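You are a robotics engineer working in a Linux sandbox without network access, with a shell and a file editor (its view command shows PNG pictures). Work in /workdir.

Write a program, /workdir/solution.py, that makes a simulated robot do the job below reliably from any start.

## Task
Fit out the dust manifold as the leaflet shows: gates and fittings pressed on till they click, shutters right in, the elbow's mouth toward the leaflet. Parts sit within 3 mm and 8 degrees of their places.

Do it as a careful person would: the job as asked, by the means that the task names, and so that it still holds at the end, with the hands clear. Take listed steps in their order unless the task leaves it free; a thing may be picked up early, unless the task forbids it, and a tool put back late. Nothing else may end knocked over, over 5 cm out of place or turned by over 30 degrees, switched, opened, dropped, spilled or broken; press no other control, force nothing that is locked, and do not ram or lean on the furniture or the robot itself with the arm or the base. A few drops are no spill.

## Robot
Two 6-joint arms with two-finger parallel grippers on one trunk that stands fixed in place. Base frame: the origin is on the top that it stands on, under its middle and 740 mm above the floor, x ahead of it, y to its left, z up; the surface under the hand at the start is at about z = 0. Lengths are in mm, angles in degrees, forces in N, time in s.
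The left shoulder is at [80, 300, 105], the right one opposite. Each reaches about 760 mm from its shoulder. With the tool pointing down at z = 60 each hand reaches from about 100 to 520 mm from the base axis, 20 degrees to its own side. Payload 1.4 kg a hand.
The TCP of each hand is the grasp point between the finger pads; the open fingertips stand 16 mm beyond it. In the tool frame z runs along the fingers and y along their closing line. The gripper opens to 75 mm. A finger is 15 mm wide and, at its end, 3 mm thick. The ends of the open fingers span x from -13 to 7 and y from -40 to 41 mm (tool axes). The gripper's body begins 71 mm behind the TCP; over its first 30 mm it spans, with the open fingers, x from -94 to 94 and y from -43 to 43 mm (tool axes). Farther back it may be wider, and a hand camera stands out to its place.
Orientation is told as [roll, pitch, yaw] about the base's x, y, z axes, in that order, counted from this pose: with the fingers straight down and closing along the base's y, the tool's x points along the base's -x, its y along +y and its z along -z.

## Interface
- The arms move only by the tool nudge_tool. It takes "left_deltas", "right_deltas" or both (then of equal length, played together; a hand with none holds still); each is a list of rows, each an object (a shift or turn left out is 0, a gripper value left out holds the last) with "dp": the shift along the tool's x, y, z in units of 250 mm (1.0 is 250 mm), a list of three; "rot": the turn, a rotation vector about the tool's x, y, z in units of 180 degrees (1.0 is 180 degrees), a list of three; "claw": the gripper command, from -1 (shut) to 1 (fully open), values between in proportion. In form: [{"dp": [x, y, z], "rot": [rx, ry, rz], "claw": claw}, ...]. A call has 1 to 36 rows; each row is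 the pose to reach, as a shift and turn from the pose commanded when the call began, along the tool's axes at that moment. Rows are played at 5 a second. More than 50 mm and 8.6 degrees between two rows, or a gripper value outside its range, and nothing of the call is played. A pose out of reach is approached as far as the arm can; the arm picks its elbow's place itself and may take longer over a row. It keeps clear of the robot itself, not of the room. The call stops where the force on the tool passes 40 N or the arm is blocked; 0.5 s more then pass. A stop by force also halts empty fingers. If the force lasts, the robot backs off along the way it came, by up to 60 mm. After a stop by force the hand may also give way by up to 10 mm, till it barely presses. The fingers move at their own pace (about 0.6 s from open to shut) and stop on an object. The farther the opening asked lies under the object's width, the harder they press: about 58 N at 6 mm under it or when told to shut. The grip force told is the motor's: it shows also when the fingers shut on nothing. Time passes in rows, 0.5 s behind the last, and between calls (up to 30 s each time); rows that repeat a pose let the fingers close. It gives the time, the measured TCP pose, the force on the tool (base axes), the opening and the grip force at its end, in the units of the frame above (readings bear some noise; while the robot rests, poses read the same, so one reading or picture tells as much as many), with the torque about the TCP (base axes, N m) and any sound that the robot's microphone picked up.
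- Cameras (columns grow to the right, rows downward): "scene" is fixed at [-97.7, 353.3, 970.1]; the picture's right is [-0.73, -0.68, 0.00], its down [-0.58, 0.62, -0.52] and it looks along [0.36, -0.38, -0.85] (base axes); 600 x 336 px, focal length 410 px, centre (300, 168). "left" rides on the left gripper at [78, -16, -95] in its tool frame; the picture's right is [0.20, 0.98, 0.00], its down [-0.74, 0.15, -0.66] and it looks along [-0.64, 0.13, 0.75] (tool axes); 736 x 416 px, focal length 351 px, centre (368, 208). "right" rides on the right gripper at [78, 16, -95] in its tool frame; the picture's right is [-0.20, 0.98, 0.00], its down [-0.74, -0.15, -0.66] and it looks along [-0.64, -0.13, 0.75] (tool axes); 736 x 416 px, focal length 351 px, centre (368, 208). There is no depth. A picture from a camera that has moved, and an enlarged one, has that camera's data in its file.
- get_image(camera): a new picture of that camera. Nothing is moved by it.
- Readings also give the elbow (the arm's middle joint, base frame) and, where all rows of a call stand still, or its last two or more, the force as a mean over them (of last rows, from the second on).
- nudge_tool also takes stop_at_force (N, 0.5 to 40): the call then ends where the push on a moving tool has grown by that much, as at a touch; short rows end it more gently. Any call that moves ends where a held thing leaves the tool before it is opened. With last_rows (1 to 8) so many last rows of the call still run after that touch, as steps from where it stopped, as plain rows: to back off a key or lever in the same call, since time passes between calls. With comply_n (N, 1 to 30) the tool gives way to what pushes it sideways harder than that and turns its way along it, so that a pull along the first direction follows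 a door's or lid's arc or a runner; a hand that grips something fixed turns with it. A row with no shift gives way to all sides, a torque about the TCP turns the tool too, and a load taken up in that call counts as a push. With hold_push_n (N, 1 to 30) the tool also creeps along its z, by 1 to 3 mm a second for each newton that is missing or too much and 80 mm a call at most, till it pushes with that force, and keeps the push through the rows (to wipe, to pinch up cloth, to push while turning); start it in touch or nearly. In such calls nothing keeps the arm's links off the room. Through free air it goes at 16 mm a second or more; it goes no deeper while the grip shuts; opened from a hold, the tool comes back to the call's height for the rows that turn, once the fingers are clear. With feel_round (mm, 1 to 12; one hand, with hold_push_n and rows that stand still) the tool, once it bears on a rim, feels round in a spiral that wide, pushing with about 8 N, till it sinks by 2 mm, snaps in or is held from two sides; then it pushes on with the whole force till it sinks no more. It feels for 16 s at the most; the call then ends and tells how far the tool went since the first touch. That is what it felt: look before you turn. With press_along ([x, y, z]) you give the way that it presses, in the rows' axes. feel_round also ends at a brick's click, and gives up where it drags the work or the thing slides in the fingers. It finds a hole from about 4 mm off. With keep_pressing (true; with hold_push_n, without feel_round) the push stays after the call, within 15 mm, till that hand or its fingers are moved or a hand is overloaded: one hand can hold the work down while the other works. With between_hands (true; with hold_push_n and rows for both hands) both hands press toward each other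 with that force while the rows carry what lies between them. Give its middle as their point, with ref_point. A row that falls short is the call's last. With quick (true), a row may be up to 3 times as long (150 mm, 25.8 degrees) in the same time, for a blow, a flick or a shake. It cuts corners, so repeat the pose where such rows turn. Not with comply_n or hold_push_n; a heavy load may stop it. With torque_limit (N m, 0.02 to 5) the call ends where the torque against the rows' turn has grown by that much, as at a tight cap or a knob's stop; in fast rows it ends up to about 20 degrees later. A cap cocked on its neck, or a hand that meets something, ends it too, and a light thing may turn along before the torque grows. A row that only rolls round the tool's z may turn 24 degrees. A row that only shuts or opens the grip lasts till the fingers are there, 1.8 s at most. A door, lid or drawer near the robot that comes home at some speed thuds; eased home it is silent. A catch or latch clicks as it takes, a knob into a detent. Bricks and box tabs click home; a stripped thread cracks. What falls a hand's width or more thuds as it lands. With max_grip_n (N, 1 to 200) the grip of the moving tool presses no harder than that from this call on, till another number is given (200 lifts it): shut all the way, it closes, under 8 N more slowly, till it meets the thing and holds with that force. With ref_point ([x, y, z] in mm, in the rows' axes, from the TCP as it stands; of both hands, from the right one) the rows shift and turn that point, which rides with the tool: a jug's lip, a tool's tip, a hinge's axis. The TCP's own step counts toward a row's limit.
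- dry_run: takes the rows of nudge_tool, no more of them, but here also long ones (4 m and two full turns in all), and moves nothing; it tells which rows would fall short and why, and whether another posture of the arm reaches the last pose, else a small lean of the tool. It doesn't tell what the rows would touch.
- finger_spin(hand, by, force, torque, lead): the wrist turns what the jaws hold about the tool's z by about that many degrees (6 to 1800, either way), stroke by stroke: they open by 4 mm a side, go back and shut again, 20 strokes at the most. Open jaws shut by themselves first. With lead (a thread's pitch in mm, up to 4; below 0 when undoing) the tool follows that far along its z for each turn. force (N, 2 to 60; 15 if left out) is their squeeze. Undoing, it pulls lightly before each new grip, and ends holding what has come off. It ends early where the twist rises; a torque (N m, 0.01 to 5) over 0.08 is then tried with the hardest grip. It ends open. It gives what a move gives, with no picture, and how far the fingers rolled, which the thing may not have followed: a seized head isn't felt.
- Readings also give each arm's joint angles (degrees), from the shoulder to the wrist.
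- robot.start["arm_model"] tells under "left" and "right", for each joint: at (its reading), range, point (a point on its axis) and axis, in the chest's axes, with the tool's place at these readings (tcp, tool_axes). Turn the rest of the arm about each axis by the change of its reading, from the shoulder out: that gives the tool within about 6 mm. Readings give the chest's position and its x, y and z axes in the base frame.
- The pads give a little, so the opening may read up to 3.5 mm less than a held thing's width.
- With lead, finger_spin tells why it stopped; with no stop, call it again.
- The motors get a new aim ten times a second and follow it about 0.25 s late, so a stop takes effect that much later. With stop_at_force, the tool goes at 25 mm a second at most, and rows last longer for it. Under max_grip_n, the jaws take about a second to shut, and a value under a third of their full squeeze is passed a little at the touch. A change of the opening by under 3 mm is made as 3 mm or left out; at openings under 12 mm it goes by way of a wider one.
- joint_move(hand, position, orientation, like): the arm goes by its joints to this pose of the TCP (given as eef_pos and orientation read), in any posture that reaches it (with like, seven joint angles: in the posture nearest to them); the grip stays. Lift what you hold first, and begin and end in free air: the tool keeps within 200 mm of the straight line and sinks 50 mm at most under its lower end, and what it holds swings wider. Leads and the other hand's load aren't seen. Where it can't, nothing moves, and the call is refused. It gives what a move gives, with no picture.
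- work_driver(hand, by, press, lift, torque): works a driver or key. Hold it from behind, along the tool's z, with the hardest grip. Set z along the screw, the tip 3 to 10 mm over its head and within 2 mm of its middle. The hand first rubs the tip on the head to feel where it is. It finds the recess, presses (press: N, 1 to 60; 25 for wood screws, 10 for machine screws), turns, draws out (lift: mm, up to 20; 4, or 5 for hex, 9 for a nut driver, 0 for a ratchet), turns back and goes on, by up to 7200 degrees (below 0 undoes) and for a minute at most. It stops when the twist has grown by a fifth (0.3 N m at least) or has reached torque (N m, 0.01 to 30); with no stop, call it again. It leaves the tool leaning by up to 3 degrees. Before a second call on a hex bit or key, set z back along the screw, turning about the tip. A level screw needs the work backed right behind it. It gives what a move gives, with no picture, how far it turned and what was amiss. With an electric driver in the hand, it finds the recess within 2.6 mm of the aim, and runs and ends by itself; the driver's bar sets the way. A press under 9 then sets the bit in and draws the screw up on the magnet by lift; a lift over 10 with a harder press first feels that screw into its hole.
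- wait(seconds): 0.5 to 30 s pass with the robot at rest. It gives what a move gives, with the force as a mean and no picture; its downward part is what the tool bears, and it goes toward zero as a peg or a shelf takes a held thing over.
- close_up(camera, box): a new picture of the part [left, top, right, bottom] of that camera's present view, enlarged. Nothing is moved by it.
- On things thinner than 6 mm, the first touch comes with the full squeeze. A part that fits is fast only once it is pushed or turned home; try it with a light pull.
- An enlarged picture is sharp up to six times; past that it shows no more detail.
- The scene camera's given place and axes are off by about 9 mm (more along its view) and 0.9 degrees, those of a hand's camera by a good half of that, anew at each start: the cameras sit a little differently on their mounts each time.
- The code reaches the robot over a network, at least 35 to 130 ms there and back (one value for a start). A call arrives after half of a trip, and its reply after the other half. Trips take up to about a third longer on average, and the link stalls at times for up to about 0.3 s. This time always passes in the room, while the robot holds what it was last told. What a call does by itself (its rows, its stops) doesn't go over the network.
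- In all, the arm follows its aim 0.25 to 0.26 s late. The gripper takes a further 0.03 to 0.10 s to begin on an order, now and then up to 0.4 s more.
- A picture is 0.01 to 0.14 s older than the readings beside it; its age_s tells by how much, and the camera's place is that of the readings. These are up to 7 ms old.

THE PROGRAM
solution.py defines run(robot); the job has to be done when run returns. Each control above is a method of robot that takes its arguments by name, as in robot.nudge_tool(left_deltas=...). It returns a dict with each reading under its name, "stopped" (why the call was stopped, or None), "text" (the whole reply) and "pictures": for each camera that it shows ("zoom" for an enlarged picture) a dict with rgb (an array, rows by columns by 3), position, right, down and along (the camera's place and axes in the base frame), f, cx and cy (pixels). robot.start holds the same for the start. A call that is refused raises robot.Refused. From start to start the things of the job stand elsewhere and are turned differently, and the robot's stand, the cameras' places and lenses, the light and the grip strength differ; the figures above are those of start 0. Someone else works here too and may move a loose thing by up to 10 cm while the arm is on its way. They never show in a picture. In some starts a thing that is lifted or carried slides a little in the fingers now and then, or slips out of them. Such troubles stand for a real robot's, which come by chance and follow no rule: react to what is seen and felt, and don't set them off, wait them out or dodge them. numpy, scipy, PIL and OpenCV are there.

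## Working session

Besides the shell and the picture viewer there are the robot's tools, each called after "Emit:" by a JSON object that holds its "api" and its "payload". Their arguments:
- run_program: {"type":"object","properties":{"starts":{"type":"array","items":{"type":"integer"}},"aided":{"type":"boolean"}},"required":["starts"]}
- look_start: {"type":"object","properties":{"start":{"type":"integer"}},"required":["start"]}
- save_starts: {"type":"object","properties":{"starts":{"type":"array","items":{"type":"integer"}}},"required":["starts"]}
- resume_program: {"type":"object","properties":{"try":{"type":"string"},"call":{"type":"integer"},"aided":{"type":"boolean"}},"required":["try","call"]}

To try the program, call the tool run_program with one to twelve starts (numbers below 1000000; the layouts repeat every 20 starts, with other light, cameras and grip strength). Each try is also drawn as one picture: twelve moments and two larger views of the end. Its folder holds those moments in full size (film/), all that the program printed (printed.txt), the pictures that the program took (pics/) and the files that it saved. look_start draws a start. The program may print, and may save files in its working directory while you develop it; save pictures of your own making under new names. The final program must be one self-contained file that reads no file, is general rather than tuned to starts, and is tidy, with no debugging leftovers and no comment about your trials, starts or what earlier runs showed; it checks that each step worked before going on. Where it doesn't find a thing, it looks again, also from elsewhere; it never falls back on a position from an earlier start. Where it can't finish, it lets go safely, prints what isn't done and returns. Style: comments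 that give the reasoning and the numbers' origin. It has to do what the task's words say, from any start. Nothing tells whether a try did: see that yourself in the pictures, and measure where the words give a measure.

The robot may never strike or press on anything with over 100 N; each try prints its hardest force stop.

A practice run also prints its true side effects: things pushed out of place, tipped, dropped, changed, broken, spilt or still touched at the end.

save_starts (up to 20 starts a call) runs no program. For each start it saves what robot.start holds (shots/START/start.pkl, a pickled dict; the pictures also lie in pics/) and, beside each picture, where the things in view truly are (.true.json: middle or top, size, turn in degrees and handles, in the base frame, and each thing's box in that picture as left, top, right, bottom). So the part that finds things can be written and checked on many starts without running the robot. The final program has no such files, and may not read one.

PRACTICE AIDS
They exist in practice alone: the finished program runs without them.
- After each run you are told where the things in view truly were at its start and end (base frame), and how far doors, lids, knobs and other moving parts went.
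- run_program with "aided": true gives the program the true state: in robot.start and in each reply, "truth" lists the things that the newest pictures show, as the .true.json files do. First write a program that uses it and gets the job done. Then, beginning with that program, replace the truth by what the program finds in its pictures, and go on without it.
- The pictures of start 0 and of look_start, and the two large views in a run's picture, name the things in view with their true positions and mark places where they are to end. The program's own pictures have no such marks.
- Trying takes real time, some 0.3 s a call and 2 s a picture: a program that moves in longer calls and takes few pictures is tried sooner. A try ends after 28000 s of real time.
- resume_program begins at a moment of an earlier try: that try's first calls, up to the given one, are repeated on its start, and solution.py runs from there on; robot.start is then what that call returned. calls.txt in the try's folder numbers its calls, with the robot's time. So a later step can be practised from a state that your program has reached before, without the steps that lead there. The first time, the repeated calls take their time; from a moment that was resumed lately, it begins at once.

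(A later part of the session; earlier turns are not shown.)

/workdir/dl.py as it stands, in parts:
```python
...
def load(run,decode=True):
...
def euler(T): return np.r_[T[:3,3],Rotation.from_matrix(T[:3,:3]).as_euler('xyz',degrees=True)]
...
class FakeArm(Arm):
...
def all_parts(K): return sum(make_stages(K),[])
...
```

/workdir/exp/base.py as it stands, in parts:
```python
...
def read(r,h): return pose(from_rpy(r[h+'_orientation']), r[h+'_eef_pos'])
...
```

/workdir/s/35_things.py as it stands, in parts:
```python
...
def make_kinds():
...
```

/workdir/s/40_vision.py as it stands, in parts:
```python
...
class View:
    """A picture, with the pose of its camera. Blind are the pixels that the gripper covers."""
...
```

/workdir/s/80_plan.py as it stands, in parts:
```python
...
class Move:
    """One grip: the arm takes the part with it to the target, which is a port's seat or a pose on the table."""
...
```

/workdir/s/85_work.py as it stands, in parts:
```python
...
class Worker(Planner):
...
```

```bash
cd /workdir; cat s/35_things.py s/60_table.py
```

```text
# ---------------------------------------------------------------------------------------------
# The things of the job. Their sizes were measured in close-up pictures. Each part's frame has z
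# up and x toward the leaflet when the part is fitted, and its origin at the part's foot.

PORTS = ('red', 'yellow', 'green', 'blue')      # from the robot's left to its right
PITCH, DECK, RING = 90.0, 56.5, 15.8            # between ports; the manifold's top; a port's collar
GATE_BODY, GATE_TOP, SLOT = (15.1, 31.9), 49.25, 23.3
CHAMFER = 1.2


def rim(inner, outer, z):
    return [(outer, z - CHAMFER), (outer - CHAMFER, z), (inner + CHAMFER, z), (inner, z - CHAMFER)]


def socket(depth):
    """The profile of a fitting's foot, from its inner roof round to its outer wall."""
    return [(0, depth), (20.4, depth), (20.4, CHAMFER), (20.4 + CHAMFER, 0), (24.5 - CHAMFER, 0), (24.5, CHAMFER)]


def port(colour):
    return shift(0, (1.5 - PORTS.index(colour)) * PITCH, DECK)


def collar_skin():
    return lathe([(24.7, 0)] + rim(19.7, 24.7, RING) + [(19.7, 1.8)])


def manifold_mesh():
    mesh = Mesh(block(-42, 42, -185, 185, 10, DECK), block(-58.4, 58.4, -185, 185, 2, 10),
                *[moved(port(colour), collar_skin()) for colour in PORTS])
    mesh.middle = np.array([0, 0, DECK])
    return mesh


def gate_mesh():
    def ring(x, half_width, z0, z1):
        return [(x, -half_width, z0), (x, half_width, z0), (x, half_width, z1), (x, -half_width, z1)]
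    throat = (23.4, SLOT - 2.4, SLOT + 2.4)
    body = loft([ring(-18, *throat), ring(-28.6, *throat), ring(-30, 24.6, SLOT - 3.75, SLOT + 3.75),
                 ring(-30, 28, *GATE_BODY), ring(30, 28, *GATE_BODY)], caps=True)
    upper = [(20.05, GATE_BODY[1])] + rim(16, 20.05, GATE_TOP) + [(16, GATE_BODY[1])]
    lower = [(16, GATE_BODY[0])] + [(r, -z) for r, z in rim(16, 20.05, 0)[::-1]] + [(20.05, GATE_BODY[0])]
    return Mesh(body, lathe(upper), lathe(lower))


ELBOW_BEND, ELBOW_AXIS, ELBOW_MOUTH = 30.6, 52.0, 44.1


def elbow_bend(degrees):
    return shift(ELBOW_BEND, 0, ELBOW_AXIS - ELBOW_BEND) @ ry(degrees) @ shift(-ELBOW_BEND, 0, 0)


def elbow_mesh():
    mouth = shift(ELBOW_MOUTH, 0, ELBOW_AXIS) @ ry(90)
    rings = [circle(22.5, 20, 32)] + [apply(elbow_bend(a), circle(22.5, 0, 32)) for a in np.linspace(0, 90, 11)]
    rings += [apply(mouth, circle(r, z, 32)) for r, z in ((22.5, -0.8), (21.7, 0), (18.8, 0), (18, -0.8), (18, -7.5), (0, -7.5))]
    return Mesh(lathe(socket(18) + [(24.5, 18.8), (23.3, 20), (22.5, 20)]), loft(rings))


def grips(width, centre, turns, leans, frame=np.eye(4), tips=None, past=8, fits=False):
    """Tool poses in a part's frame: (pose, width of what is gripped, lean, fit to put the part in by).

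    The fingers close along y turned by each of turns, and lean from straight down toward x. Their
    tips reach so far past the centre, which is raised, if tips is given, till they end at that height.
    """
    found = []
    for lean in leans:
        s, c = np.sin(np.radians(lean)), np.cos(np.radians(lean))
        z = centre[2] if tips is None else tips + past * c + max(8 * s, -3 * s)
        found += [(frame @ shift(centre[0], centre[1], z) @ rz(a) @ ry(-lean) @ DOWN @ shift(1, 0, past - 16), width, lean, fits)
                  for a in turns]
    return found


class Kind:
    """One kind of part: how it looks, what room it takes, how it can lie, and how it can be gripped."""

    def __init__(self, name, mesh, solids, rests, holds, is_round=False, rock=0):
        self.name, self.mesh, self.solids, self.is_round = name, mesh, solids, is_round
        # Each rest is a pose on the table, with the part's middle over the origin.
        self.rests = []
        for R in rests:
            x, y, _ = apply(R, mesh.middle)
            self.rests.append(shift(-x, -y, -apply(R, mesh.corners)[:, 2].min()) @ R)
        spaced = np.unique(np.floor(mesh.at / 9), axis=0, return_index=True)[1]
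        self.balls = np.c_[mesh.at[spaced], np.zeros(len(spaced))]
        holds = [hold for hold in holds if self.can_reach(*hold[:2])]
        self.grip, self.width, self.lean, self.fits = (np.array(column) for column in zip(*holds))
        # A hand that has stood a part up would lie too flat to reach the table. So it lets go with the
        # part tipped on its rim by rock degrees, well short of its balance, and the part settles by itself.
        self.sideways = self.grip[:, 2, 2] > -0.68
        ways = unit(self.grip[:, :3, 2] * (1, 1, 0)) * self.sideways[:, None]
        self.tipped = np.array([twist(np.r_[0, 0, 0, -way[1], way[0], 0] * rock, 23.3 * way) for way in ways])
        hands = np.array([carried(grip, gripper_balls(1, opening_for(width))) for grip, width, _, _ in holds])
        self.over_table = []
        for i, rest in enumerate(self.rests):
            heights = apply(rest if i else rest @ self.tipped, hands[..., :3])[..., 2] - hands[..., 3]
            level = np.abs(self.grip[:, :3, 1] @ rest[2, :3]) < 0.45
            self.over_table.append(level & ((heights - 8 * (hands[..., 3] > 0)).min(1) > 3))

    def rest_of(self, pose):
        return int(np.argmax([rest[2, :3] @ pose[2, :3] for rest in self.rests]))

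    def can_reach(self, grip, width):
        """Whether the open fingers get to a grip, and can shut there, without meeting the part elsewhere."""
        way = grip @ shift(0, 0, -np.array([0, 10, 25, 45]))
        return (clearance(self.solids, carried(way, gripper_balls(1, opening_for(width)))).min() > 1
                and clearance(self.solids, carried(grip, gripper_balls(1, width))).min() > -1.5)


def opening_for(width):
    return min(75.0, width + 20)


ALL_ROUND, SQUARE = range(0, 360, 15), (0, 90, 180, 270)
UPRIGHT = np.eye(4)


def both_ways(*leans):
    return sorted({way * lean for lean in leans for way in (1, -1)})


def make_kinds():
    leans = (-40, -32, -22, -12, 0, 12, 22, 30, 37, 45)
    collar = grips(49, (0, 0, 0), ALL_ROUND, leans, tips=4.5, fits=True)
    gate = Kind('gate', gate_mesh(), [box(-30, 30, -28, 28, *GATE_BODY), drum(20, 0, GATE_TOP)], [UPRIGHT],
                grips(56, (0, 0, 0), [0], leans, tips=12, fits=True)
                + grips(40, (0, 0, 0), ALL_ROUND, leans, tips=GATE_BODY[1] + 2.5))
    shutter = Kind('shutter', Mesh(block(0, 76, -23, 23, 0, 4), block(0, 12, -12.8, 12.8, 4, 20)),
                   [box(0, 76, -23, 23, 0, 4), box(0, 12, -12.8, 12.8, 4, 20)], [UPRIGHT],
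                   grips(25.6, (6, 0, 0), [0], leans, tips=9, fits=True) + grips(25.6, (6, 0, 0), [180], leans, tips=9)
                   + grips(12, (6, 0, 0), (90, 270), leans, tips=8))
    cap = Kind('cap', Mesh(lathe(socket(18) + [(24.5, 22.8), (23.3, 24), (0, 24)])), [drum(24.5, 0, 24)],
               [UPRIGHT], collar, is_round=True)
    cuff_profile = [(18, 18)] + socket(18)[1:] + [(24.5, 18.8), (23.3, 20), (23.3, 51.5), (22, 53.8), (18, 53.8), (18, 18)]
    cuff = Kind('cuff', Mesh(lathe(cuff_profile)), [drum(24.5, 0, 20), drum(23.3, 0, 54)], [UPRIGHT],
                collar + grips(46.6, (0, 0, 42), range(0, 360, 30), leans), is_round=True)
    reducer_profile = socket(18) + [(24.5, 20), (14, 42.4), (14, 62), (11, 62), (11, 42), (0, 42)]
    reducer = Kind('reducer', Mesh(lathe(reducer_profile)), [drum(24.5, 0, 22), drum(22, 22, 29), drum(18.5, 29, 37), drum(14, 37, 62)],
                   [UPRIGHT, ry(104)],
                   collar + grips(28, (0, 0, 53), (0, 180), both_ways(58, 66, 74, 82, 92, 104, 120, 135, 150), past=6)
                   + grips(49, (0, 0, 11), (-20, 0, 20, 160, 180, 200), both_ways(56, 65, 77, 90, 104, 120, 135, 150), past=6)
                   + grips(62, (0, 31, 0), (0, 180), both_ways(0, 15, 30, 42, 50), frame=rz(-90) @ rx(90), past=4),
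                   is_round=True, rock=22)
    leg = shift(0, 0, ELBOW_AXIS) @ ry(90)
    elbow_solids = [drum(24.5, 0, 20)] + placed(leg, [drum(22.5, 28, ELBOW_MOUTH)])
    for a in range(9, 90, 18):
        elbow_solids += placed(elbow_bend(a), [drum(22.5, -7, 7)])
    sideways = both_ways(52, 56, 60, 64, 68, 76, 88, 99, 110, 122, 133, 143)
    elbow = Kind('elbow', elbow_mesh(), elbow_solids, [UPRIGHT, rx(-99) @ rz(-11), rx(99) @ rz(11)],
                 grips(49, (0, 0, 0), (-30, -15, 0, 15, 30, 180), leans, tips=4.5, fits=True)
                 + grips(66.2, (11, 0, 33), (90, 270), sideways) + grips(49, (0, 0, 9), (90, 270), sideways)
                 + grips(45, (0, 0, 36), (90, 270), sideways, frame=leg), rock=12)
    return {kind.name: kind for kind in (gate, shutter, cap, cuff, reducer, elbow)}


# ---------------------------------------------------------------------------------------------
# What stands on the table, and ways for the arms past it.

HOME = np.array([25.0, -15, 85, 75, 0, 0])      # high and drawn in, the hand over the table's near corner
TRUNK = [drum(60, 0, 80), box(-260, 30, -35, 35, 0, 800)]
MANIFOLD = [box(-42, 42, -185, 185, 0, DECK), box(-58.4, 58.4, -185, 185, 0, 10), box(-26, 26, -230, -185, 0, DECK)]
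LEAFLET = [box(-3, 150, -214, 214, -80, 310)]
ANY_LEAFLET = placed(shift(72, 0, 0) @ ry(30), [box(0, 130, -285, 285, -60, 335)])      # until it is found
# Round the manifold's part of the bench: the wall, and other people's work to the right and to the left.
SURROUNDINGS = [box(300, 400, -1200, 1200, 0, 900), box(-240, 110, -1200, -495, 0, 22), box(-330, 300, -1200, -665, 0, 300),
                box(-330, 300, 630, 1200, 0, 30), box(-330, 300, 820, 1200, 0, 300)]
UNSEEN = [box(430, 900, -520, 400, 0, 290), box(0, 900, -700, 700, 0, 70)]         # until the manifold is found
CRUISE, BERTH = 65.0, 18.0                      # least height and clearance on the way from place to place


class Part:
    """A part of the job. Loose, it has a pose, or None while that isn't known; fitted, it has a seat on the manifold."""

    def __init__(self, kind, colour, ports):
        self.kind, self.colour, self.ports = kind, colour, ports        # the ports that it may go to
        self.move = self.seat = self.pose = self.last_place = None      # the move is the one that fitted it
        self.failed = []                                                # grips that didn't come off
        self.forget()

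    @property
    def fitted(self):
        return self.seat is not None

    @property
    def port(self):
        return self.move.port if self.fitted else None

    def forget(self):
        if self.pose is not None:
            self.last_place = apply(self.pose, self.kind.mesh.middle)
        self.pose, self.merit = None, 0.0           # the merit tells how well the pictures bear out the pose
        self.facing_known = self.kind.name != 'gate'

    def __str__(self):
        return f'{self.colour} {self.kind.name}'


class Table:
    def __init__(self, arms, calibration, parts):
        self.arms, self.calibration, self.parts = arms, calibration, parts
        self.leaflet, self.random = ANY_LEAFLET, np.random.default_rng(0)

    @property
    def manifold(self):
        return self.calibration.manifold

    def other(self, arm):
        return self.arms[arm is self.arms[0]]

    def pose_of(self, part):
        return self.manifold @ part.seat if part.fitted else part.pose

    def at_port(self, colour):
        return [part for part in self.parts if part.port == colour]

    def loose(self):
        return [part for part in self.parts if not part.fitted and all(arm.part is not part for arm in self.arms)]

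    def standing(self, without=()):
        there = [part for part in self.parts if part.fitted] + [part for part in self.loose() if part.pose is not None]
        return [part for part in there if part not in without]

    def fixtures(self):
        if not self.calibration.sightings:
            return TRUNK + UNSEEN
        collars = [solid for colour in PORTS for solid in placed(port(colour), [drum(24.7, 0, RING)])]
        return TRUNK + placed(self.manifold, MANIFOLD + collars + self.leaflet + SURROUNDINGS)

    def part_solids(self, without=()):
        return [solid for part in self.standing(without) for solid in placed(self.pose_of(part), part.kind.solids)]

    def solids(self, arm, without=(), parked=False):
        """All that this arm could meet; parked tells that the other arm will have gone home by then."""
        other = self.other(arm)
        near, far = arm_solids(other.side, home(other) if parked else other.q)
        return self.fixtures() + near + far + self.part_solids(without)

    def gaps(self, arm, qs, hand, solids, floor=0.0):
        """At each of these joint angles, how far the arm and the balls on its hand stay from everything."""
        qs = np.atleast_2d(qs)
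        riding = carried(tool_pose(arm.side, qs), hand)
        balls = np.concatenate([riding, arm_balls(arm.side, qs)], axis=1)
        own = [clearance(arm_solids(arm.side, q)[0], r).min() for q, r in zip(qs, riding)]
        balls[..., 3] += max(0, 24 - 8 * self.calibration.count(arm))       # uncalibrated, it may be centimetres off
        return np.min([clearance(solids, balls).min(1), (balls[..., 2] - balls[..., 3]).min(1) - floor, own], axis=0)

    def route(self, arm, goal, berth):
        """Joint angles to pass on the way to goal: up, across and down again. None if there is no way."""
        hand, solids, start = hand_balls(arm), self.solids(arm), arm.q

        def clear(a, b, least=berth, floor=CRUISE - BERTH):
            return self.gaps(arm, spaced(arm.side, a, b, 14), hand, solids, floor).min() >= least

        def ways_up(q):
            # Turning the shoulder alone lifts the hand nearly straight, and never runs the wrist into its stop.
            least = min(self.gaps(arm, q, hand, solids)[0], 8) - 1.5
            radius = max(norm(tool_pose(arm.side, q)[:2, 3] - (60, 300 * arm.side)), 200)
            ups = [q - (0, np.degrees(rise / radius), 0, 0, 0, 0) for rise in (0, 35, 70, 110, 170)]
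            others = [q + self.random.normal((0, -6, -10, 0, 0, 0), (6, 8, 10, 12, 8, 8)) for _ in range(30)]
            usable = (up for up in ups + others if arm.margin(up) > -2 and clear(up, up) and clear(q, up, least, 0))
            return list(itertools.islice(usable, 4))

        if norm(between(arm.tool, tool_pose(arm.side, goal))[:3]) < 60 and np.abs(goal - start).max() < 25:
            if clear(start, goal, min(self.gaps(arm, [start, goal], hand, solids).min(), 8) - 1.5, 0):
                return [goal]
        leaving, arriving = ways_up(start), ways_up(goal)
        pairs = sorted(((i + j, i, j) for i in range(len(leaving)) for j in range(len(arriving))))
        for _, i, j in pairs:
            if clear(leaving[i], arriving[j]):
                return [leaving[i], arriving[j], goal]
        for _ in range(40 if pairs else 0):
            a, b = leaving[self.random.integers(len(leaving))], arriving[self.random.integers(len(arriving))]
            via = (a + b) / 2 + self.random.normal((0, -15, -5, 0, 0, 0), (15, 15, 20, 20, 20, 20))
            if arm.margin(via) > 3 and clear(a, via) and clear(via, b):
                return [a, via, b, goal]
        return None

    def go(self, arm, goal):
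        """Move there if there is a way; the narrower, the slower. The arm halts at bends, for its lag would cut them."""
        for berth in (BERTH, BERTH / 2):
            route = self.route(arm, goal, berth)
            for q in route or []:
                if norm((q - arm.q) * LEVER) > 4:
                    arm.follow([q], 30 * berth / BERTH, learn=False)
            if route:
                return True
        return False

    def lookouts(self, arm, targets, distances, steepest=90, flattest=45, count=2500):
        """Joint angles, drawn at random, that turn the camera to one of the targets from a safe place."""
        def draw(low, high):
            return self.random.uniform(low, high, count)
        at = targets[self.random.integers(len(targets), size=count)]
        # The gripper fills the picture's lower middle, so the target is put 12 degrees over the centre.
        camera = (shift(*at.T) @ rz(draw(-180, 180)) @ ry(90 - draw(flattest, steepest)) @ rx(180) @ rz(draw(-180, 180))
                  @ shift(0, 0, -draw(*distances)) @ rx(-12))
        tools = camera @ inv(arm.mount)
        qs = joint_angles(arm.side, tools)
        inside = (np.abs(tools[:, 1, 3]) < 580) & (tools[:, 0, 3] > 90) & (tools[:, 2, 3] > CRUISE + 25)
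        return qs[inside & (arm.margin(qs) > 4) & (np.abs(qs[:, 4]) < 60)]

    def in_sight(self, arm, qs, points, reach=0.0, solids=None):
        """Which points the camera would show from each of qs, with reach mm of the table round them."""
        cameras = tool_pose(arm.side, qs) @ arm.mount
        lens, seen = arm.lens_now(), True
        for step in [(0, 0, 0)] + [(reach, 0, 0), (-reach, 0, 0), (0, reach, 0), (0, -reach, 0)] * (reach > 0):
            c = apply(inv(cameras), points + step)
            seen = seen & (c[..., 2] > 60) & lens.shows(lens.pixels(c))
        if solids is not None:
            for row, q, camera in zip(seen, qs, cameras):
                row[row] = ~screened(solids + arm_solids(arm.side, q)[0], camera[:3, 3], points[row])
        return seen


def home(arm):
    return HOME * (arm.side, 1, 1, 1, 1, 1)


def hand_balls(arm):
    balls = gripper_balls(arm.side, arm.opening)
    return balls if arm.part is None else np.r_[balls, carried(arm.grip, arm.part.kind.balls)]
```

```bash
cd /workdir; cat s/70_scout.py; cat dl.py res.py tmp/t48.py tmp/press.py
```

```text
# ---------------------------------------------------------------------------------------------
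# Looking round: first for the manifold, which also calibrates the arms, then for the parts.

LEAST_MERIT, SURE_MERIT = 0.4, 0.62     # wood and shadows reach about 0.4, parts in plain view 0.6 to 1.2


def grid(x0, x1, y0, y1, step, z=0.0):
    return lattice(np.arange(x0, x1 + 1, step), np.arange(y0, y1 + 1, step), z)


class Scout(Table):
    def __init__(self, arms, parts):
        super().__init__(arms, Calibration(arms), parts)
        self.mesh, self.sightings = manifold_mesh(), []

    def go_home(self, arm):
        if norm((arm.q - home(arm)) * LEVER) > 40 and not self.go(arm, home(arm)):
            raise Setback(f'the {arm.name} arm finds no way home')

    def go_to_best(self, arm, qs, merits):
        """Move to the best of these joint angles that is clear of everything and has a way to it."""
        self.go_home(self.other(arm))
        hand, solids = hand_balls(arm), self.solids(arm)
        order = [i for i in np.argsort(-merits)[:60] if merits[i] > 0]
        roomy = (qs[i] for i in order if self.gaps(arm, qs[i], hand, solids, CRUISE - BERTH)[0] > BERTH + 12)
        return any(self.go(arm, q) for q in itertools.islice(roomy, 6))

    def calibrate(self):
        """Show the manifold to each camera from several postures, as unlike each other as can be."""
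        places = grid(380, 470, -300, 150, 45)          # where it may stand: ahead, within both arms' reach
        rows = (places[:, None] + COLLARS).reshape(-1, 3)
        untried = np.ones(len(places))
        for arm in self.arms * 6:
            qs = self.lookouts(arm, places, (360, 520), flattest=40)
            whole = self.covers(arm, qs, rows, farthest=580).reshape(len(qs), -1, 4).all(2)
            if self.go_to_best(arm, qs, whole @ untried) and self.sight_manifold(arm):
                break
            untried[self.covers(arm, arm.q[None], rows, farthest=580).reshape(-1, 4).all(1)] *= 0.1
        else:
            raise Hopeless('the manifold was not found')
        for arm in self.arms:
            tried = [s[1] for s in self.calibration.sightings if self.arms[s[0]] is arm] or [home(arm)]
            while self.calibration.count(arm) < 5 and len(tried) < 12:
                collars = apply(self.manifold, COLLARS)
                qs = self.lookouts(arm, collars[1:3], (230, 440), flattest=38, count=5000)
                qs = qs[self.in_sight(arm, qs, collars, 45, placed(self.manifold, self.leaflet)).all(1)]
                unlike = norm((qs[:, None] - np.array(tried)) * (1, 1, 1, 1, 1, 0.5)).min(1)
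                far = norm((tool_pose(arm.side, qs) @ arm.mount)[:, :3, 3] - collars.mean(0))
                if self.go_to_best(arm, qs, unlike / far):
                    self.sight_manifold(arm)
                tried.append(arm.q)
            if self.calibration.count(arm) < 3:
                raise Hopeless(f'the {arm.name} camera could not be calibrated')
        self.leaflet = placed(find_leaflet(self.sightings), LEAFLET)

    def sight_manifold(self, arm):
        fit = find_manifold(arm.look(), self.mesh)
        if fit and fit.score > 0.33:
            self.calibration.add(arm, fit)
            self.sightings.append(fit)
            return True
        return False

    def search(self, parts):
        """Look over the table for these parts, first where they were last, till they are found or all has been seen."""
        cells = apply(self.manifold, grid(-480, 240, -480, 560, 40, 15.0))
        cells = cells[clearance(self.fixed_ground(), np.c_[cells, np.zeros(len(cells))]) > 20]
        worth = np.ones(len(cells))
        for part in parts:
            if part.last_place is not None:
                worth += 40 * np.exp(-(norm((cells - part.last_place)[:, :2]) / 110) ** 2)
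        for _ in range(16):
            if all(part.merit > SURE_MERIT for part in parts) or worth.sum() < 4:
                break
            offers = []
            for arm in self.arms:
                qs = self.lookouts(arm, cells[self.random.choice(len(cells), 300, p=worth / worth.sum())], (280, 430), flattest=55)
                qs = qs[np.argsort(-(self.covers(arm, qs, cells) @ worth))[:60]]
                merits = self.covers(arm, qs, cells, self.solids(arm, self.loose(), parked=True)) @ worth
                offers.append((merits.max(initial=0) * (1 if norm(arm.q - home(arm)) < 10 else 1.5), arm, qs, merits))
            _, arm, qs, merits = max(offers, key=lambda offer: offer[0])
            if self.go_to_best(arm, qs, merits):
                self.notice(arm, arm.look())
                shown = self.covers(arm, arm.q[None], cells, self.solids(arm, self.loose()))[0]
                worth[shown] = np.maximum(worth[shown] / 5 - 1, 0)

    def fixed_ground(self):
        feet = [solid for arm in self.arms for solid in arm_solids(arm.side, home(arm))[0][:2]]
        return self.fixtures() + feet

    def covers(self, arm, qs, cells, solids=None, farthest=520):
        """Which cells the camera would show whole, from near enough and steeply enough to tell the parts."""
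        sight = (tool_pose(arm.side, qs) @ arm.mount)[:, None, :3, 3] - cells
        return self.in_sight(arm, qs, cells, 40, solids) & (norm(sight) < farthest) & (sight[..., 2] > 0.6 * norm(sight))

    def sight_parts(self, arm, view):
        """The loose parts that a picture shows, as (kind, colour, fit), the surest first."""
        loose, eye = self.loose(), view.pose[:3, 3]
        uv = np.dstack(np.meshgrid(*(np.arange(2.0, size, 4) for size in view.size)))
        ground = view.on_level(uv.reshape(-1, 2), 10).reshape(uv.shape[:2] + (3,))
        free = view.shows(uv) & (norm(ground - eye) < 640) & (eye[2] > 0.3 * norm(ground - eye))
        free[free] = ~screened(self.solids(arm, loose) + arm_solids(arm.side, arm.q)[0], eye, ground[free])
        if free.sum() < 400:
            return []
        tints, found = Tints(view, uv[free]), []
        free = cv2.resize(free.astype(np.uint8), view.size.tolist(), interpolation=cv2.INTER_NEAREST) & (view.blind == 0)
        for colour, kind in {part.colour: part.kind for part in loose}.items():
            evidence = (2 * tints.masks[colour].astype(np.float32) - 1) * free
            for seed in seeds(view, evidence > 0):
                fit = identify(view, tints, evidence, seed, kind, colour)
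                if fit and fit.merit > LEAST_MERIT:
                    found.append((kind, colour, fit))
        kept = []
        for kind, colour, fit in sorted(found, key=lambda sight: -sight[2].merit):
            if all(norm(apply(fit.pose, kind.mesh.middle) - apply(f.pose, k.mesh.middle)) > 38 for k, _, f in kept):
                kept.append((kind, colour, fit))
        return kept

    def notice(self, arm, view):
        """Bring the loose parts' poses up to date with a picture. Tells which parts it showed."""
        seen, strangers = [], []
        for kind, colour, fit in self.sight_parts(arm, view):
            same = [part for part in self.loose() if part.colour == colour and part not in seen and part.pose is not None
                    and norm(between(part.pose, fit.pose, kind.mesh.middle)[:3]) < 30]
            if same:
                self.revise(same[0], fit)
                seen.append(same[0])
            else:
                strangers.append((colour, fit))
        for part in self.standing(seen):
            middle = apply(self.pose_of(part), part.kind.mesh.middle)
            if not part.fitted and self.covers(arm, arm.q[None], middle[None], self.solids(arm, [part]))[0, 0]:
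                part.merit /= 2
                if part.merit < 0.25:
                    part.forget()
        for colour, fit in strangers:
            part = min((part for part in self.loose() if part.colour == colour and part not in seen),
                       key=lambda part: part.merit, default=None)
            if part and fit.merit > part.merit:
                part.forget()
                self.revise(part, fit)
                seen.append(part)
        return seen

    def revise(self, part, fit):
        """Take over a new fit of a part, unless it is a poor one that disagrees with a better."""
        pose = fit.pose
        if part.kind.name == 'gate' and part.pose is not None:
            pose = min(pose @ rz(np.array(SQUARE)), key=lambda P: norm(rotvec(P @ inv(part.pose))))
        alike = part.pose is not None and is_alike(part.kind, pose, part.pose, 15, 15)
        if alike or fit.merit > min(part.merit, SURE_MERIT):
            if not alike:
                part.forget()
            part.pose, part.merit = pose if part.facing_known else fit.pose, max(part.merit, fit.merit)

    def visit(self, point, without, merit, *ranges):
        """Bring whichever camera can get the better view to look at a point; merit rates the camera's places. Gives the arm."""
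        offers = []
        for arm in self.arms:
            qs = self.lookouts(arm, point[None], *ranges, count=6000)
            qs = qs[self.in_sight(arm, qs, point[None], 45, self.solids(arm, without, parked=True))[:, 0]]
            merits = merit((tool_pose(arm.side, qs) @ arm.mount)[:, :3, 3])
            offers.append((merits.max(initial=0) + 0.1 * (norm(arm.q - home(arm)) > 10), arm, qs, merits))
        return next((arm for _, arm, qs, merits in sorted(offers, key=lambda offer: -offer[0]) if self.go_to_best(arm, qs, merits)), None)

    def inspect(self, part):
        """Look at a gate's sides, low and close, till one of them shows the slot."""
        for quarter in (0, 0, 90, 0, 90):
            def squarely(eyes):
                eyes = apply(inv(part.pose @ rz(quarter)), eyes) - (0, 0, SLOT)
                return np.abs(unit(eyes)[:, 0]) - norm(eyes) / 1000
            arm = self.visit(apply(part.pose, part.kind.mesh.middle), [part], squarely, (170, 420), 55, 22)
            if arm:
                if part not in self.notice(arm, arm.look()):
                    raise Setback(f'the {part} is not where it was')
                self.find_slot(part, arm.look(apply(part.pose, part.kind.mesh.middle), 50))
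            if part.facing_known:
                return
        raise Setback(f'the slot of the {part} cannot be made out')

    def find_slot(self, part, view):
        """Set a gate's pose so that its slot is at -x. That is one of its two shorter sides; the other is plain."""
        fits = [best_fit(view, part.kind.mesh, part.pose @ rz(a), (4, 4, 3, 1, 1, 5), (2, 1.3, 0.9, 0.6, 0.4), hops=1) for a in (0, 90)]
        pose = max(fits, key=lambda fit: fit.outline).pose
        if apply(inv(pose), view.pose[:3, 3])[0] > 0:
            pose = pose @ rz(180)
        lines = slot_lines(view, pose)
        dbg('slot', part, [round(f.outline, 2) for f in fits], lines, view.n)
        if lines is not None:
            part.pose, part.facing_known = pose if lines > 0.11 else pose @ rz(180), True


# development: load the library and helpers
import glob,pickle,time,os,sys,json
for f in sorted(glob.glob('/workdir/s/*.py')): exec(compile(open(f).read(),f,'exec'))
np.set_printoptions(precision=2,suppress=True,linewidth=170)
def load(run,decode=True):
    f=(glob.glob(f'/workdir/runs/{run}/log.pkl') or sorted(glob.glob(f'/workdir/runs/{run}*/log.pkl')))[0];out=[]
    with open(f,'rb') as h:
        while True:
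            try: e=pickle.load(h)
            except EOFError: break
            if decode:
              for p in e[3].get('pictures',{}).values(): p['rgb']=cv2.imdecode(np.frombuffer(p['rgb'],np.uint8),1)
            out.append(e)
    return out
def draw(view,items,k=1,flip=True):
    im=cv2.resize(np.clip(view.image,0,255).astype(np.uint8),None,fx=k,fy=k,interpolation=cv2.INTER_CUBIC)
    for n,it in enumerate(items):
        m,P=it[:2];col=it[2] if len(it)>2 else (255,0,255)
        e=Edges(view,m,P,[(a[0],a[1]) for j,a in enumerate(items) if j!=n] if len(items)<4 else (),most=3000)
        for u in (e.place(P)[0]+.5)*k-.5 if len(e.at) else []: cv2.circle(im,tuple(np.round(u*16).astype(int).tolist()),10,col,-1,cv2.LINE_AA,4)
    return np.ascontiguousarray(im[::-1,::-1]) if flip else im
def label(im,text): return cv2.putText(np.ascontiguousarray(im),text,(4,14),0,.45,(255,0,255),1,cv2.LINE_AA)
def save(ims,path='/workdir/tmp/m.png',cols=2,w=None):
    if w: ims=[cv2.resize(i,(w,int(i.shape[0]*w/i.shape[1])),interpolation=cv2.INTER_AREA) for i in ims]
    H=max(i.shape[0] for i in ims);W=max(i.shape[1] for i in ims);R=-(-len(ims)//cols);M=np.zeros((H*R,W*min(cols,len(ims)),3),np.uint8)
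    for k,i in enumerate(ims): M[k//cols*H:k//cols*H+i.shape[0],k%cols*W:k%cols*W+i.shape[1]]=i
    cv2.imwrite(path,M[:,:,::-1])
def euler(T): return np.r_[T[:3,3],Rotation.from_matrix(T[:3,:3]).as_euler('xyz',degrees=True)]
def views(run):
    """the logged looks: View with .n,.arm,.info,.truth; .final = pose by the last calibration"""
    L=load(run);out=[];cal=([e[2] for e in L if e[1]=='note:calib'] or [None])[-1];phase='cal'
    for n,name,kw,r in L:
        if 'pictures' in r and name in('get_image','close_up'): pic=r['pictures'].get('zoom') or r['pictures'][kw['camera']];truth=r.get('truth')
        if name=='note:search': phase='search'
        if name=='note:look':
            v=View(pic,kw['camera']);side=1 if kw['arm']=='left' else -1;v.blank(gripper_skins(side,kw['opening']),kw['tool'])
            v.n,v.arm,v.info,v.truth,v.side,v.phase,v.rgb=n,kw['arm'],kw,truth,side,phase,pic['rgb'];v.manifold=cal and cal['manifold'];out.append(v)
    return out
def calviews(run):
    """views with the pose given by the run's last calibration"""
    L=load(run,False);cal=[e[2] for e in L if e[1]=='note:calib'][-1];V=views(run);things={}
    for e in L:
        for t in e[3].get('truth',[]): things[(t['name'],tuple(t['centre']))]=t
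    for v in V:
        k=int(v.side<0);x=cal['values'][9*k:9*k+9]
        v.pose=tool_pose(v.side,v.info['bare']+x[:6])@twist(np.r_[0,0,0,x[6:]],np.zeros(3))@cal['mounts'][k];v.things=list(things.values())
    return V
def kind_of(name):
    for key,k,c in (('shutter','shutter','steel'),('gate','gate',name.split()[0]),('elbow','elbow','black'),('reducer','reducer','grey'),('cuff','cuff','orange'),('blanking','cap','white')):
        if key in name: return k,c
    return None,None
def silhouette(v,mesh,P):
    m=np.zeros(v.blind.shape,np.uint8)
    for tri in np.round(v.pixels(mesh.facing(inv(v.pose)@P))*8).astype(np.int32): cv2.fillConvexPoly(m,tri,1,8,3)
    return m
class FakeArm(Arm):
    def __init__(s,side): s.side=side;s.name='left' if side>0 else 'right';s.offset=np.zeros(6);s.part=s.grip=s.mount=None;s.opening=2.;s.bare=home(s)
def all_parts(K): return sum(make_stages(K),[])
def fake_scout(run,K):
    L=load(run,False);cal=[e[2] for e in L if e[1]=='note:calib'][-1];V=calviews(run)
    arms=[FakeArm(1),FakeArm(-1)]
    for k,a in enumerate(arms): a.mount=cal['mounts'][k];a.offset=cal['values'][9*k:9*k+6];a.lens=View(dict(f=V[0].f,cx=368,cy=208,rgb=np.zeros((416,736,3),np.uint8)),np.eye(4))
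    S=Planner(arms,all_parts(K));S.calibration.values=cal['values'];S.calibration.sightings=[(0,)]*5+[(1,)]*5
    class F: pass
    fits=[]
    for v in V:
        if v.phase=='cal': f=F();f.view=v;f.pose=v.manifold;fits.append(f)
    S.leaflet=placed(find_leaflet(fits[:10]),LEAFLET)
    return S,V
def pose_arms(S,v):
    a=S.arms[int(v.side<0)];a.bare=v.info['bare'];a.opening=v.info['opening'];o=S.other(a);o.bare=home(o)-o.offset;return a
def restore(run,label=None,K=None):
    st=[e[2]['state'] for e in load(run,False) if e[1]=='note:checkpoint' and (label is None or e[2]['label']==label)][-1]
    K=K or make_kinds();arms=[FakeArm(1),FakeArm(-1)];S=Worker(arms,all_parts(K))
    for a,s in zip(arms,st['arms']):
        vars(a).update(s);a.part=None if s['held'] is None else S.parts[s['held']];a.lens=View(dict(f=s['f'],cx=368,cy=208,rgb=np.zeros((416,736,3),np.uint8)),np.eye(4))
    for p,s in zip(S.parts,st['parts']):
        vars(p).update(s)
        vars(p).pop("port",None)
        if p.move: m=Move.__new__(Move);vars(m).update(p.move,part=p,arm=arms[p.move['arm']]);p.move=m
    S.calibration.values,S.calibration.mounts,S.calibration.sightings,S.leaflet=st['values'],st['mounts'],st['sightings'],st['leaflet'];S.random.bit_generator.state=st['random']
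    return S
def dbg(*a): pass
def show(*a): pass
# usage: res.py RUN [checkpoint call or -1] [moves] : writes d/blob.py, builds, prints the call to resume at
import sys;exec(open('/workdir/dl.py').read())
import base64,zlib
C=[e[2] for e in load(sys.argv[1],False) if e[1]=='note:checkpoint'];n=int(sys.argv[2]) if len(sys.argv)>2 else -1
c=[c for c in C if n<0 or c['state']['n']<=n][-1]
open('/workdir/d/blob.py','w').write(f"BLOB={base64.b64encode(zlib.compress(pickle.dumps(c['state'])))!r}\nMOVES={sys.argv[3] if len(sys.argv)>3 else 99}\n")
os.system('/workdir/build.sh dev blob '+(sys.argv[4] if len(sys.argv)>4 else 'go'));print('resume',sys.argv[1],'at',c['state']['n'],c['label'])
exec(open('/workdir/dl.py').read())
import json
K=make_kinds()
S=restore('013_start8','survey',K)
print(euler(S.manifold))
for p in S.parts: print(p,euler(p.pose).round())
for g in S.parts[:4]: g.seat=S.seat_for(g,g.colour);g.move=Move(g,S.arms[0],0,g.pose,False,g.colour,0)
p=min(S.parts[4:8],key=lambda p:p.pose[0,3]);k=p.kind
c=S.grip_costs(p.pose[None],k.grip,k.over_table[0],HOVER*UP)[0].reshape(2,-1)
for a,arm in enumerate(S.arms):
    for i in range(len(k.grip)):
        T=p.pose@k.grip[i];q=joint_angles(arm.side,T)
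        if arm.margin(q)>2 and k.lean[i]<-20: print(arm.name,k.width[i],k.lean[i],q.round(),round(float(arm.margin(q)),1),c[a,i].round(1),np.isfinite(c[a,i]) and round(S.room_for(arm,T,k.width[i],HOVER*UP,[p]),1))
m=S.plan(p);print(m and (m.arm.name,m.width,m.cost));sys.exit()
for s in range(20):
    T={}
    for c in ('scene','left','right'):
        J=json.load(open(f'/workdir/shots/{s}/pics/000_{c}.true.json'));J=J if isinstance(J,list) else J.get('things',J)
        for t in J: T[tuple(t['centre'])]=t
    P=[(t['name'][-12:],t['centre'][:2],t.get('yaw')) for t in T.values() if kind_of(t['name'])[0] and (t['centre'][0]<190 or t['centre'][0]>500 or abs(t['centre'][1])>400)]
    print(s,P)
import re,glob,sys
for f in sorted(glob.glob(f'/workdir/runs/{sys.argv[1]}*/debug.txt')):
    blocks=open(f).read().split('== ')
    for b in blocks:
        P=[l for l in b.split('\n') if 'pressed' in l]
        if any('lag [0. 0. 0. 0. 0. 0.]' in l or 'pop' in l for l in P) or len(P)>4 or 'blocked' in b:
            print(f.split('/')[3],b.split('\n')[0][:90])
            for l in [l for l in b.split('\n') if 'entered' in l][-1:]+P: print('   ',re.sub(' +',' ',l)[:150])
```

```bash
cd /workdir; cat s/47_parts.py s/30_gripper.py; sed -n 1,190p s/10_geometry.py | grep -n "^def \|^[A-Z_]* =" 
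```

```text
# ---------------------------------------------------------------------------------------------
# Finding loose parts: first by colour and shape, then by their edges.

class Tints:
    """A view's colours as logarithms, counted from the table's; that cancels the light and the colour cast."""

    def __init__(self, view, table):
        r, g, b = cv2.split(np.log(view.image + 6))
        layers = np.dstack([(r + g + b) / 3, r - g, b - g])
        self.light, red, blue = cv2.split(layers - np.median(view.lookup(layers, table), axis=0))
        # The wood is yellowish, so all that is white, grey or black comes out about 0.2 bluer.
        plain = (np.abs(blue - red - 0.235) < 0.165) & (blue > -0.02)
        self.masks = {'red': (red > 0.35) & (blue > -0.25), 'orange': (red > 0.35) & (blue < -0.33),
                      'yellow': (np.abs(red - 0.12) < 0.23) & (blue < -0.35), 'green': (red < -0.2) & (blue < -0.08),
                      'blue': (blue - red > 0.42) & (blue > 0.25), 'white': plain, 'steel': plain, 'grey': plain,
                      'black': (plain & (self.light < -0.3)) | ((np.hypot(red, blue) < 0.3) & (self.light < -0.8))}


LIGHTNESS = {'black': (-3, -0.5), 'grey': (-0.95, 0.15), 'white': (-0.3, 2), 'steel': (-0.7, 2)}     # against the table
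CELL = 2.5                                      # mm; shapes are compared at this grain


def seeds(view, mask):
    """Pixels that lie deep inside patches of the mask, at least a part's width apart."""
    mask = cv2.morphologyEx(mask.astype(np.uint8), cv2.MORPH_CLOSE, np.ones((5, 5), np.uint8))
    depth, found = cv2.distanceTransform(mask, cv2.DIST_L2, 3), []
    for _ in range(16):
        _, deepest, _, uv = cv2.minMaxLoc(depth)
        if deepest < 5:
            break
        point = view.on_level(np.array([uv], float), 20)[0]
        scale = view.f / max(apply(inv(view.pose), point)[2], 60)
        cv2.circle(depth, uv, int(max(42 * scale, deepest)), 0, -1)
        if 8 < deepest / scale < 48:
            found.append(np.array(uv, float))
    return found


def shape_matches(view, evidence, uv, kind):
    """(overlap, pose) for each way that the kind can lie near this pixel, the best first.

    evidence is 1 where the picture has the part's colour, -1 where it hasn't, and 0 where that is unknown.
    """
    step = CELL * view.f / apply(inv(view.pose), view.on_level(uv[None], 20)[0])[2]
    patch = cv2.warpAffine(cv2.GaussianBlur(evidence, (0, 0), step / 2.5), np.c_[np.eye(2) * step, uv - 44 * step], (89, 89),
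                           flags=cv2.INTER_LINEAR | cv2.WARP_INVERSE_MAP)
    found = []
    for rest in kind.rests:
        height = apply(rest, kind.mesh.middle)[2]
        x, y, _ = view.on_level(uv[None], height)[0]
        for yaw in [0] if kind.is_round and abs(rest[2, 2]) > 0.99 else range(0, 360, 12):
            cells = np.round((view.project(apply(shift(x, y, 0) @ rz(yaw) @ rest, kind.mesh.at)) - uv) / step) + 31
            shape = np.zeros((63, 63), np.uint8)
            shape[tuple(np.clip(cells, 0, 62).astype(int).T[::-1])] = 1
            shape = cv2.morphologyEx(shape, cv2.MORPH_CLOSE, np.ones((3, 3), np.uint8))
            shape = cv2.dilate(shape, np.ones((3, 3), np.uint8))
            cv2.drawContours(shape, cv2.findContours(shape, cv2.RETR_EXTERNAL, cv2.CHAIN_APPROX_NONE)[0], -1, 1, -1)
            inside, fringe = cv2.erode(shape, np.ones((5, 5), np.uint8)), cv2.dilate(shape, np.ones((3, 3), np.uint8)) - cv2.erode(shape, np.ones((3, 3), np.uint8))
            kernel = (inside / max(inside.sum(), 1) - fringe / fringe.sum()).astype(np.float32) / 2
            _, overlap, _, at = cv2.minMaxLoc(cv2.matchTemplate(patch, kernel, cv2.TM_CCORR))
            there = view.on_level((uv + (np.array(at) - 13) * step)[None], height)[0]
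            found.append((overlap, shift(there[0], there[1], 0) @ rz(yaw) @ rest))
    return sorted(found, key=lambda match: -match[0])


def is_alike(kind, A, B, mm, degrees):
    """Whether two poses of a part are nearly the same; a round part may be turned about its axis."""
    change = between(A, B, kind.mesh.middle)
    angle = np.degrees(np.arccos(min(1, A[:3, 2] @ B[:3, 2]))) if kind.is_round else norm(change[3:])
    return norm(change[:3]) < mm and angle < degrees


def identify(view, tints, evidence, uv, kind, colour):
    """The best fit of this kind of part near the pixel, with its merit; None if nothing like it is there."""
    matches, guesses = shape_matches(view, evidence, uv, kind), []
    for overlap, pose in matches:
        if overlap > max(0.5, matches[0][0] - 0.15) and not any(is_alike(kind, pose, other, 99, 40) for _, other in guesses):
            guesses.append((overlap, pose))
    best, (darkest, lightest) = None, LIGHTNESS.get(colour, (-9, 9))
    for overlap, pose in guesses[:5]:
        corners = view.project(apply(pose, kind.mesh.corners))
        spots = corners + np.linspace(0.3, 1, 8)[:, None, None] * (corners.mean(0) - corners)
        if darkest < np.percentile(view.lookup(tints.light, spots), 60) < lightest:
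            fit = best_fit(view, kind.mesh, pose, (5, 5, 2.5, 1.2, 1.2, 10), (3, 2, 1.3, 0.9, 0.6, 0.45), hops=1)
            fit.merit = 2 * overlap * fit.quality
            if fit.count and (best is None or fit.merit > best.merit):
                best = fit
    return best


def slot_lines(view, pose):
    """The contrast of level lines on a gate's side at -x, or None where the view doesn't show that side well."""
    z, y = np.meshgrid(np.arange(SLOT - 6, SLOT + 6, 0.25), np.arange(-20.0, 21))
    uv = view.project(apply(pose, np.c_[np.full(y.size, -30), y.ravel(), z.ravel()])).reshape(y.shape + (2,))
    shown = view.shows(uv).all(1)
    if shown.sum() < 15 or unit(apply(inv(pose), view.pose[:3, 3]) - (-30, 0, SLOT))[0] > -0.4:
        return None
    profile = np.log(cv2.remap(view.image, uv[shown].astype(np.float32), None, cv2.INTER_LINEAR).max(2).mean(0) + 6)
    return np.ptp(profile - np.polyval(np.polyfit(z[0], profile, 1), z[0]))


# ---------------------------------------------------------------------------------------------
# The gripper in the tool's frame, as measured in its own and in the other hand's camera. The
# right gripper is the mirror image of the left.

FINGER_BACK = np.array([(-63, -94), (-60, -94), (-52, -74.3), (-40, -54.7), (-25, -39.3), (-10, -24.6),
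                        (5, -14.0), (16, -3.7)])        # (z, x) along the edge that is far from the camera


def finger_rings(side, opening, near):
    """Cross sections of the finger that is nearer to the camera, or of the other one."""
    base = [(-63, 24.2), (-54.5, 23.6)] if near else [(-60.5, 21.8), (-47.9, 20.8)]
    outer = np.array(base + [(-12.1, 7.1), (16, 2.7)])
    rings = []
    for z in sorted(set(outer[:, 0]) | set(FINGER_BACK[2:, 0])):
        x0, x1 = np.interp(z, *FINGER_BACK.T), np.interp(z, [-60, 16], [9.3, 7])
        y0, y1 = np.interp(z, [-52, -10], [3.7, 0]), np.interp(z, *outer.T)
        y2 = min(y1, y0 + np.interp(z, [-60, -50, 16], [21, 9, 2]))
        ring = np.array([(x0, y0, z), (x1, y0, z), (x1, y1, z), (x0, y2, z)]) + (0, opening / 2, 0)
        rings.append((ring * (1, -1, 1))[::-1] if near == (side > 0) else ring)
    return rings


def finger_skins(side, opening):
    return [loft(finger_rings(side, opening, near), caps=True) for near in (True, False)]


def gripper_skins(side, opening):
    """All of the gripper that its camera can see: the fingers, the far finger's rack and the palm."""
    rack = sorted((side * (opening / 2 - 37), side * (opening / 2 + 26)))
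    return finger_skins(side, opening) + [block(-94, 11, *rack, -72, -60), block(-90, 4, -46, 46, -100, -68)]


def gripper_balls(side, opening):
    """Points on the fingers' faces, and balls that fill the palm, the motors and the camera on its stalk."""
    balls = []
    for z in (16, 11, 5, -3, -12, -25, -40, -52, -62):
        x0 = np.interp(z, *FINGER_BACK.T)
        faces = np.interp(z, [-52, -10], [3.7, 0]), np.interp(z, [-54, -12, 16], [24, 7.1, 2.7])
        balls += [(x, s * (y + opening / 2), z, 0) for x in np.linspace(x0, 7.5, int(2 - x0 / 11))
                  for y in faces for s in (1, -1)]
    balls += [(x, y, -74, 12) for x in (-80, -55, -30, -5) for y in (-32, 0, 32)]
    balls += [(-44, 0, z, 33) for z in (-100, -135, -170)] + [(-82, 0, -100, 20)]
    balls += [(86, -18 * side, -105, 18)] + [(x, -x / 5 * side, x / 8 - 118, 10) for x in (0, 20, 40, 60)]
    return np.array(balls, float)


def arm_balls(side, q):
    """Balls that fill the arm from the middle of its upper link to the wrist's motor."""
    _, upper, fore, wrist = links(side, q)[:4]
    return np.concatenate([
        carried(upper, np.array([(0, 0, z, 45.0) for z in (110, 160, 210, 264)])),
        carried(fore, np.array([(x, 0, 60, 42.0) for x in (20, 75, 130, 185, 245)])),
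        carried(wrist, np.array([(0, 0, -40, 36.0), (62, 0, -74, 42.0), (55, 0, -30, 30.0)]))], axis=-2)


def arm_solids(side, q):
    """Solids round an arm: its foot and upper link, as wide as dry_run keeps the hand off them, and the rest."""
    _, upper, fore, wrist, _, _, tool = links(side, q)
    near = placed(shift(60, 300 * side, 0), [drum(50, 0, 140), box(-35, 40, -110, 110, 0, 66)])
    near += placed(upper, [drum(48, -45, 300)])
    far = placed(fore, [box(-35, 280, -45, 45, -35, 100)]) + placed(wrist, [box(-40, 105, -45, 45, -115, 35)])
    return near, far + placed(tool, [box(-100, 20, -62, 62, -205, 16), box(20, 105, -40, 40, -125, -85)])


13:UP = np.array([0, 0, 1.0])
16:def turn(axis, degrees):
24:def rx(degrees):
28:def ry(degrees):
32:def rz(degrees):
36:def shift(x, y, z):
42:def inv(T):
50:def apply(T, points):
57:def norm(v):
61:def unit(v):
65:def dot(a, b):
69:def rotvec(T):
73:def twist(change, pivot):
81:def between(A, B, point=(0, 0, 0)):
86:def heading(v):
90:def wrapped(degrees):
97:def box(x0, x1, y0, y1, z0, z1):
101:def drum(radius, z0, z1):
105:def placed(T, solids):
109:def clearance(solids, balls):
124:def screened(solids, eye, points):
135:def carried(T, balls):
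144:DOWN = np.diag([-1.0, 1.0, -1.0, 1.0])          # the tool pointing straight down
145:JOINT_AXES = (2, 1, 1, 1, 0, 2)
146:LOWEST = np.array([-148.0, -88, 36, -88, -88, -118])     # the elbow is kept well short of straight
147:HIGHEST = np.array([148.0, 118, 175, 88, 88, 118])
150:def links(side, q):
162:def tool_pose(side, q):
166:def joint_angles(side, T):
183:def jacobian(side, q, point):
```

```bash
cd /workdir; export OMP_NUM_THREADS=1 OPENBLAS_NUM_THREADS=1; cat > tmp/t50.py <<'E'
exec(open('/workdir/dl.py').read())
K=make_kinds()
run,name=sys.argv[1],sys.argv[2]
L=load(run,False)
C=[e for e in L if e[1]=='note:checkpoint']
def restore_at(st):
    arms=[FakeArm(1),FakeArm(-1)];S=Worker(arms,all_parts(K))
    for a,s in zip(arms,st['arms']):
        vars(a).update(s);a.part=None if s['held'] is None else S.parts[s['held']];a.lens=View(dict(f=s['f'],cx=368,cy=208,rgb=np.zeros((416,736,3),np.uint8)),np.eye(4))
    for p,s in zip(S.parts,st['parts']):
        vars(p).update(s)
        if p.move: m=Move.__new__(Move);vars(m).update(p.move,part=p,arm=arms[p.move['arm']]);p.move=m
    S.calibration.values,S.calibration.mounts,S.calibration.sightings,S.leaflet=st['values'],st['mounts'],st['sightings'],st['leaflet']
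    return S
S=restore_at(C[2][2]['state'])
print(euler(S.manifold))
for p in S.parts: print(p,p.fitted,p.pose is not None and euler(p.pose).round())
T={}
for e in L[:400]:
    for t in e[3].get('truth',[]): T.setdefault(t['name'],t)
for t in T.values(): print(t['name'],t.get('centre'),t.get('size'),t.get('yaw'))
E
python3 tmp/t50.py 019_start10 x; python3 tmp/t50.py 019_start16 x
```

```text
[459.35   8.9    0.     0.     0.     1.07]
red gate True [ 324. -117.    2.   -1.   -0.  -60.]
yellow gate False [ 355.   75.   -1.   -0.   -0. -158.]
green gate False [ 353. -209.   -2.    0.    0.   83.]
blue gate False [ 318.  272.    0.   -1.   -0. -128.]
steel shutter False [ 104. -221.   -5.    1.    0.   28.]
steel shutter False [187.  32.  -3.  -1.   1.  17.]
steel shutter False [295.  14.  -5.   0.  -0. -15.]
steel shutter False [208. 263.  -3.   0.  -0.  80.]
black elbow False [ 464.  291.   31. -101.  -11.  133.]
grey reducer False [ 215. -326.   27.  180.   76.  -73.]
orange cuff False [219. 392.   2.  -1.   0.  -1.]
white cap False [ 446. -267.   -3.    0.   -0.   -0.]
gate shutter [237.0, 38.0, 10.0] [46.0, 76.0, 20.0] -75.0
red blast gate [334.0, -121.0, 25.0] [56.0, 60.0, 49.0] -151.0
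black elbow [449.0, 268.0, 23.0] [49.0, 68.0, 74.0] -86.0
yellow blast gate [300.0, 127.0, 25.0] [56.0, 60.0, 49.0] -72.0
grey reducer [215.0, -300.0, 21.0] [49.0, 49.0, 62.0] 106.0
green blast gate [362.0, -215.0, 25.0] [56.0, 60.0, 49.0] -8.0
ribbed hose cuff [236.0, 386.0, 27.0] [49.0, 49.0, 54.0] 166.0
blue blast gate [336.0, 266.0, 25.0] [56.0, 60.0, 49.0] 142.0
blanking cap [454.0, -275.0, 12.0] [49.0, 49.0, 24.0] 11.0
pointed infill [380.0, -496.0, 10.0] [80.0, 12.0, 20.0] 0.0
under bar [438.0, -546.0, 10.0] [225.0, 12.0, 20.0] 0.0
halved infill [265.0, -580.0, 10.0] [80.0, 12.0, 20.0] -90.0
leaflet [658.0, 8.0, 133.0] [420.0, 193.0, 265.0] -88.0
model slat [346.0, 659.0, 5.0] [171.0, 16.0, 10.0] 0.0
forked post [180.0, 711.0, 10.0] [24.0, 20.0, 112.0] 0.0
frame stile [428.0, -642.0, 10.0] [246.0, 24.0, 20.0] 0.0
[ 493.12 -223.94    0.      0.      0.      3.6 ]
red gate False [ 404. -260.   -2.   -1.    0.  -99.]
yellow gate False [ 402.  -93.    1.   -0.   -1. -165.]
green gate True [ 312. -481.    1.   -0.    0.   25.]
blue gate True [240. -94.   1.   1.   1.  24.]
steel shutter False [ 243. -340.   -6.   -0.    1.   14.]
steel shutter False [ 235. -169.   -1.    1.    1.   -2.]
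steel shutter False [ 331. -601.    0.    0.   -1. -113.]
steel shutter False [ 195.   39.   -1.    2.    1. -175.]
black elbow False [ 538.  188.   27. -100.  -12.  156.]
grey reducer False [ 673. -558.   27.  180.   76.  113.]
orange cuff False [121. 146.   6.   0.   0.   3.]
white cap False [ 100. -462.    2.   -1.   -1.    1.]
gate shutter [254.0, -187.0, 10.0] [46.0, 76.0, 20.0] -96.0
red blast gate [378.0, -280.0, 25.0] [56.0, 60.0, 49.0] 168.0
black elbow [511.0, 126.0, 23.0] [49.0, 68.0, 74.0] -64.0
yellow blast gate [388.0, -116.0, 25.0] [56.0, 60.0, 49.0] 101.0
grey reducer [635.0, -623.0, 21.0] [49.0, 49.0, 62.0] -70.0
green blast gate [270.0, -490.0, 25.0] [56.0, 60.0, 49.0] -69.0
ribbed hose cuff [132.0, 141.0, 27.0] [49.0, 49.0, 54.0] 61.0
blue blast gate [227.0, -106.0, 25.0] [56.0, 60.0, 49.0] -69.0
blanking cap [55.0, -459.0, 12.0] [49.0, 49.0, 24.0] 32.0
model slat [346.0, 409.0, 5.0] [171.0, 16.0, 10.0] 0.0
leaflet [656.0, -259.0, 133.0] [420.0, 193.0, 265.0] -87.0
pointed infill [380.0, -746.0, 10.0] [80.0, 12.0, 20.0] 0.0
forked post [180.0, 461.0, 10.0] [24.0, 20.0, 112.0] 0.0
halved infill [265.0, -830.0, 10.0] [80.0, 12.0, 20.0] -90.0
```

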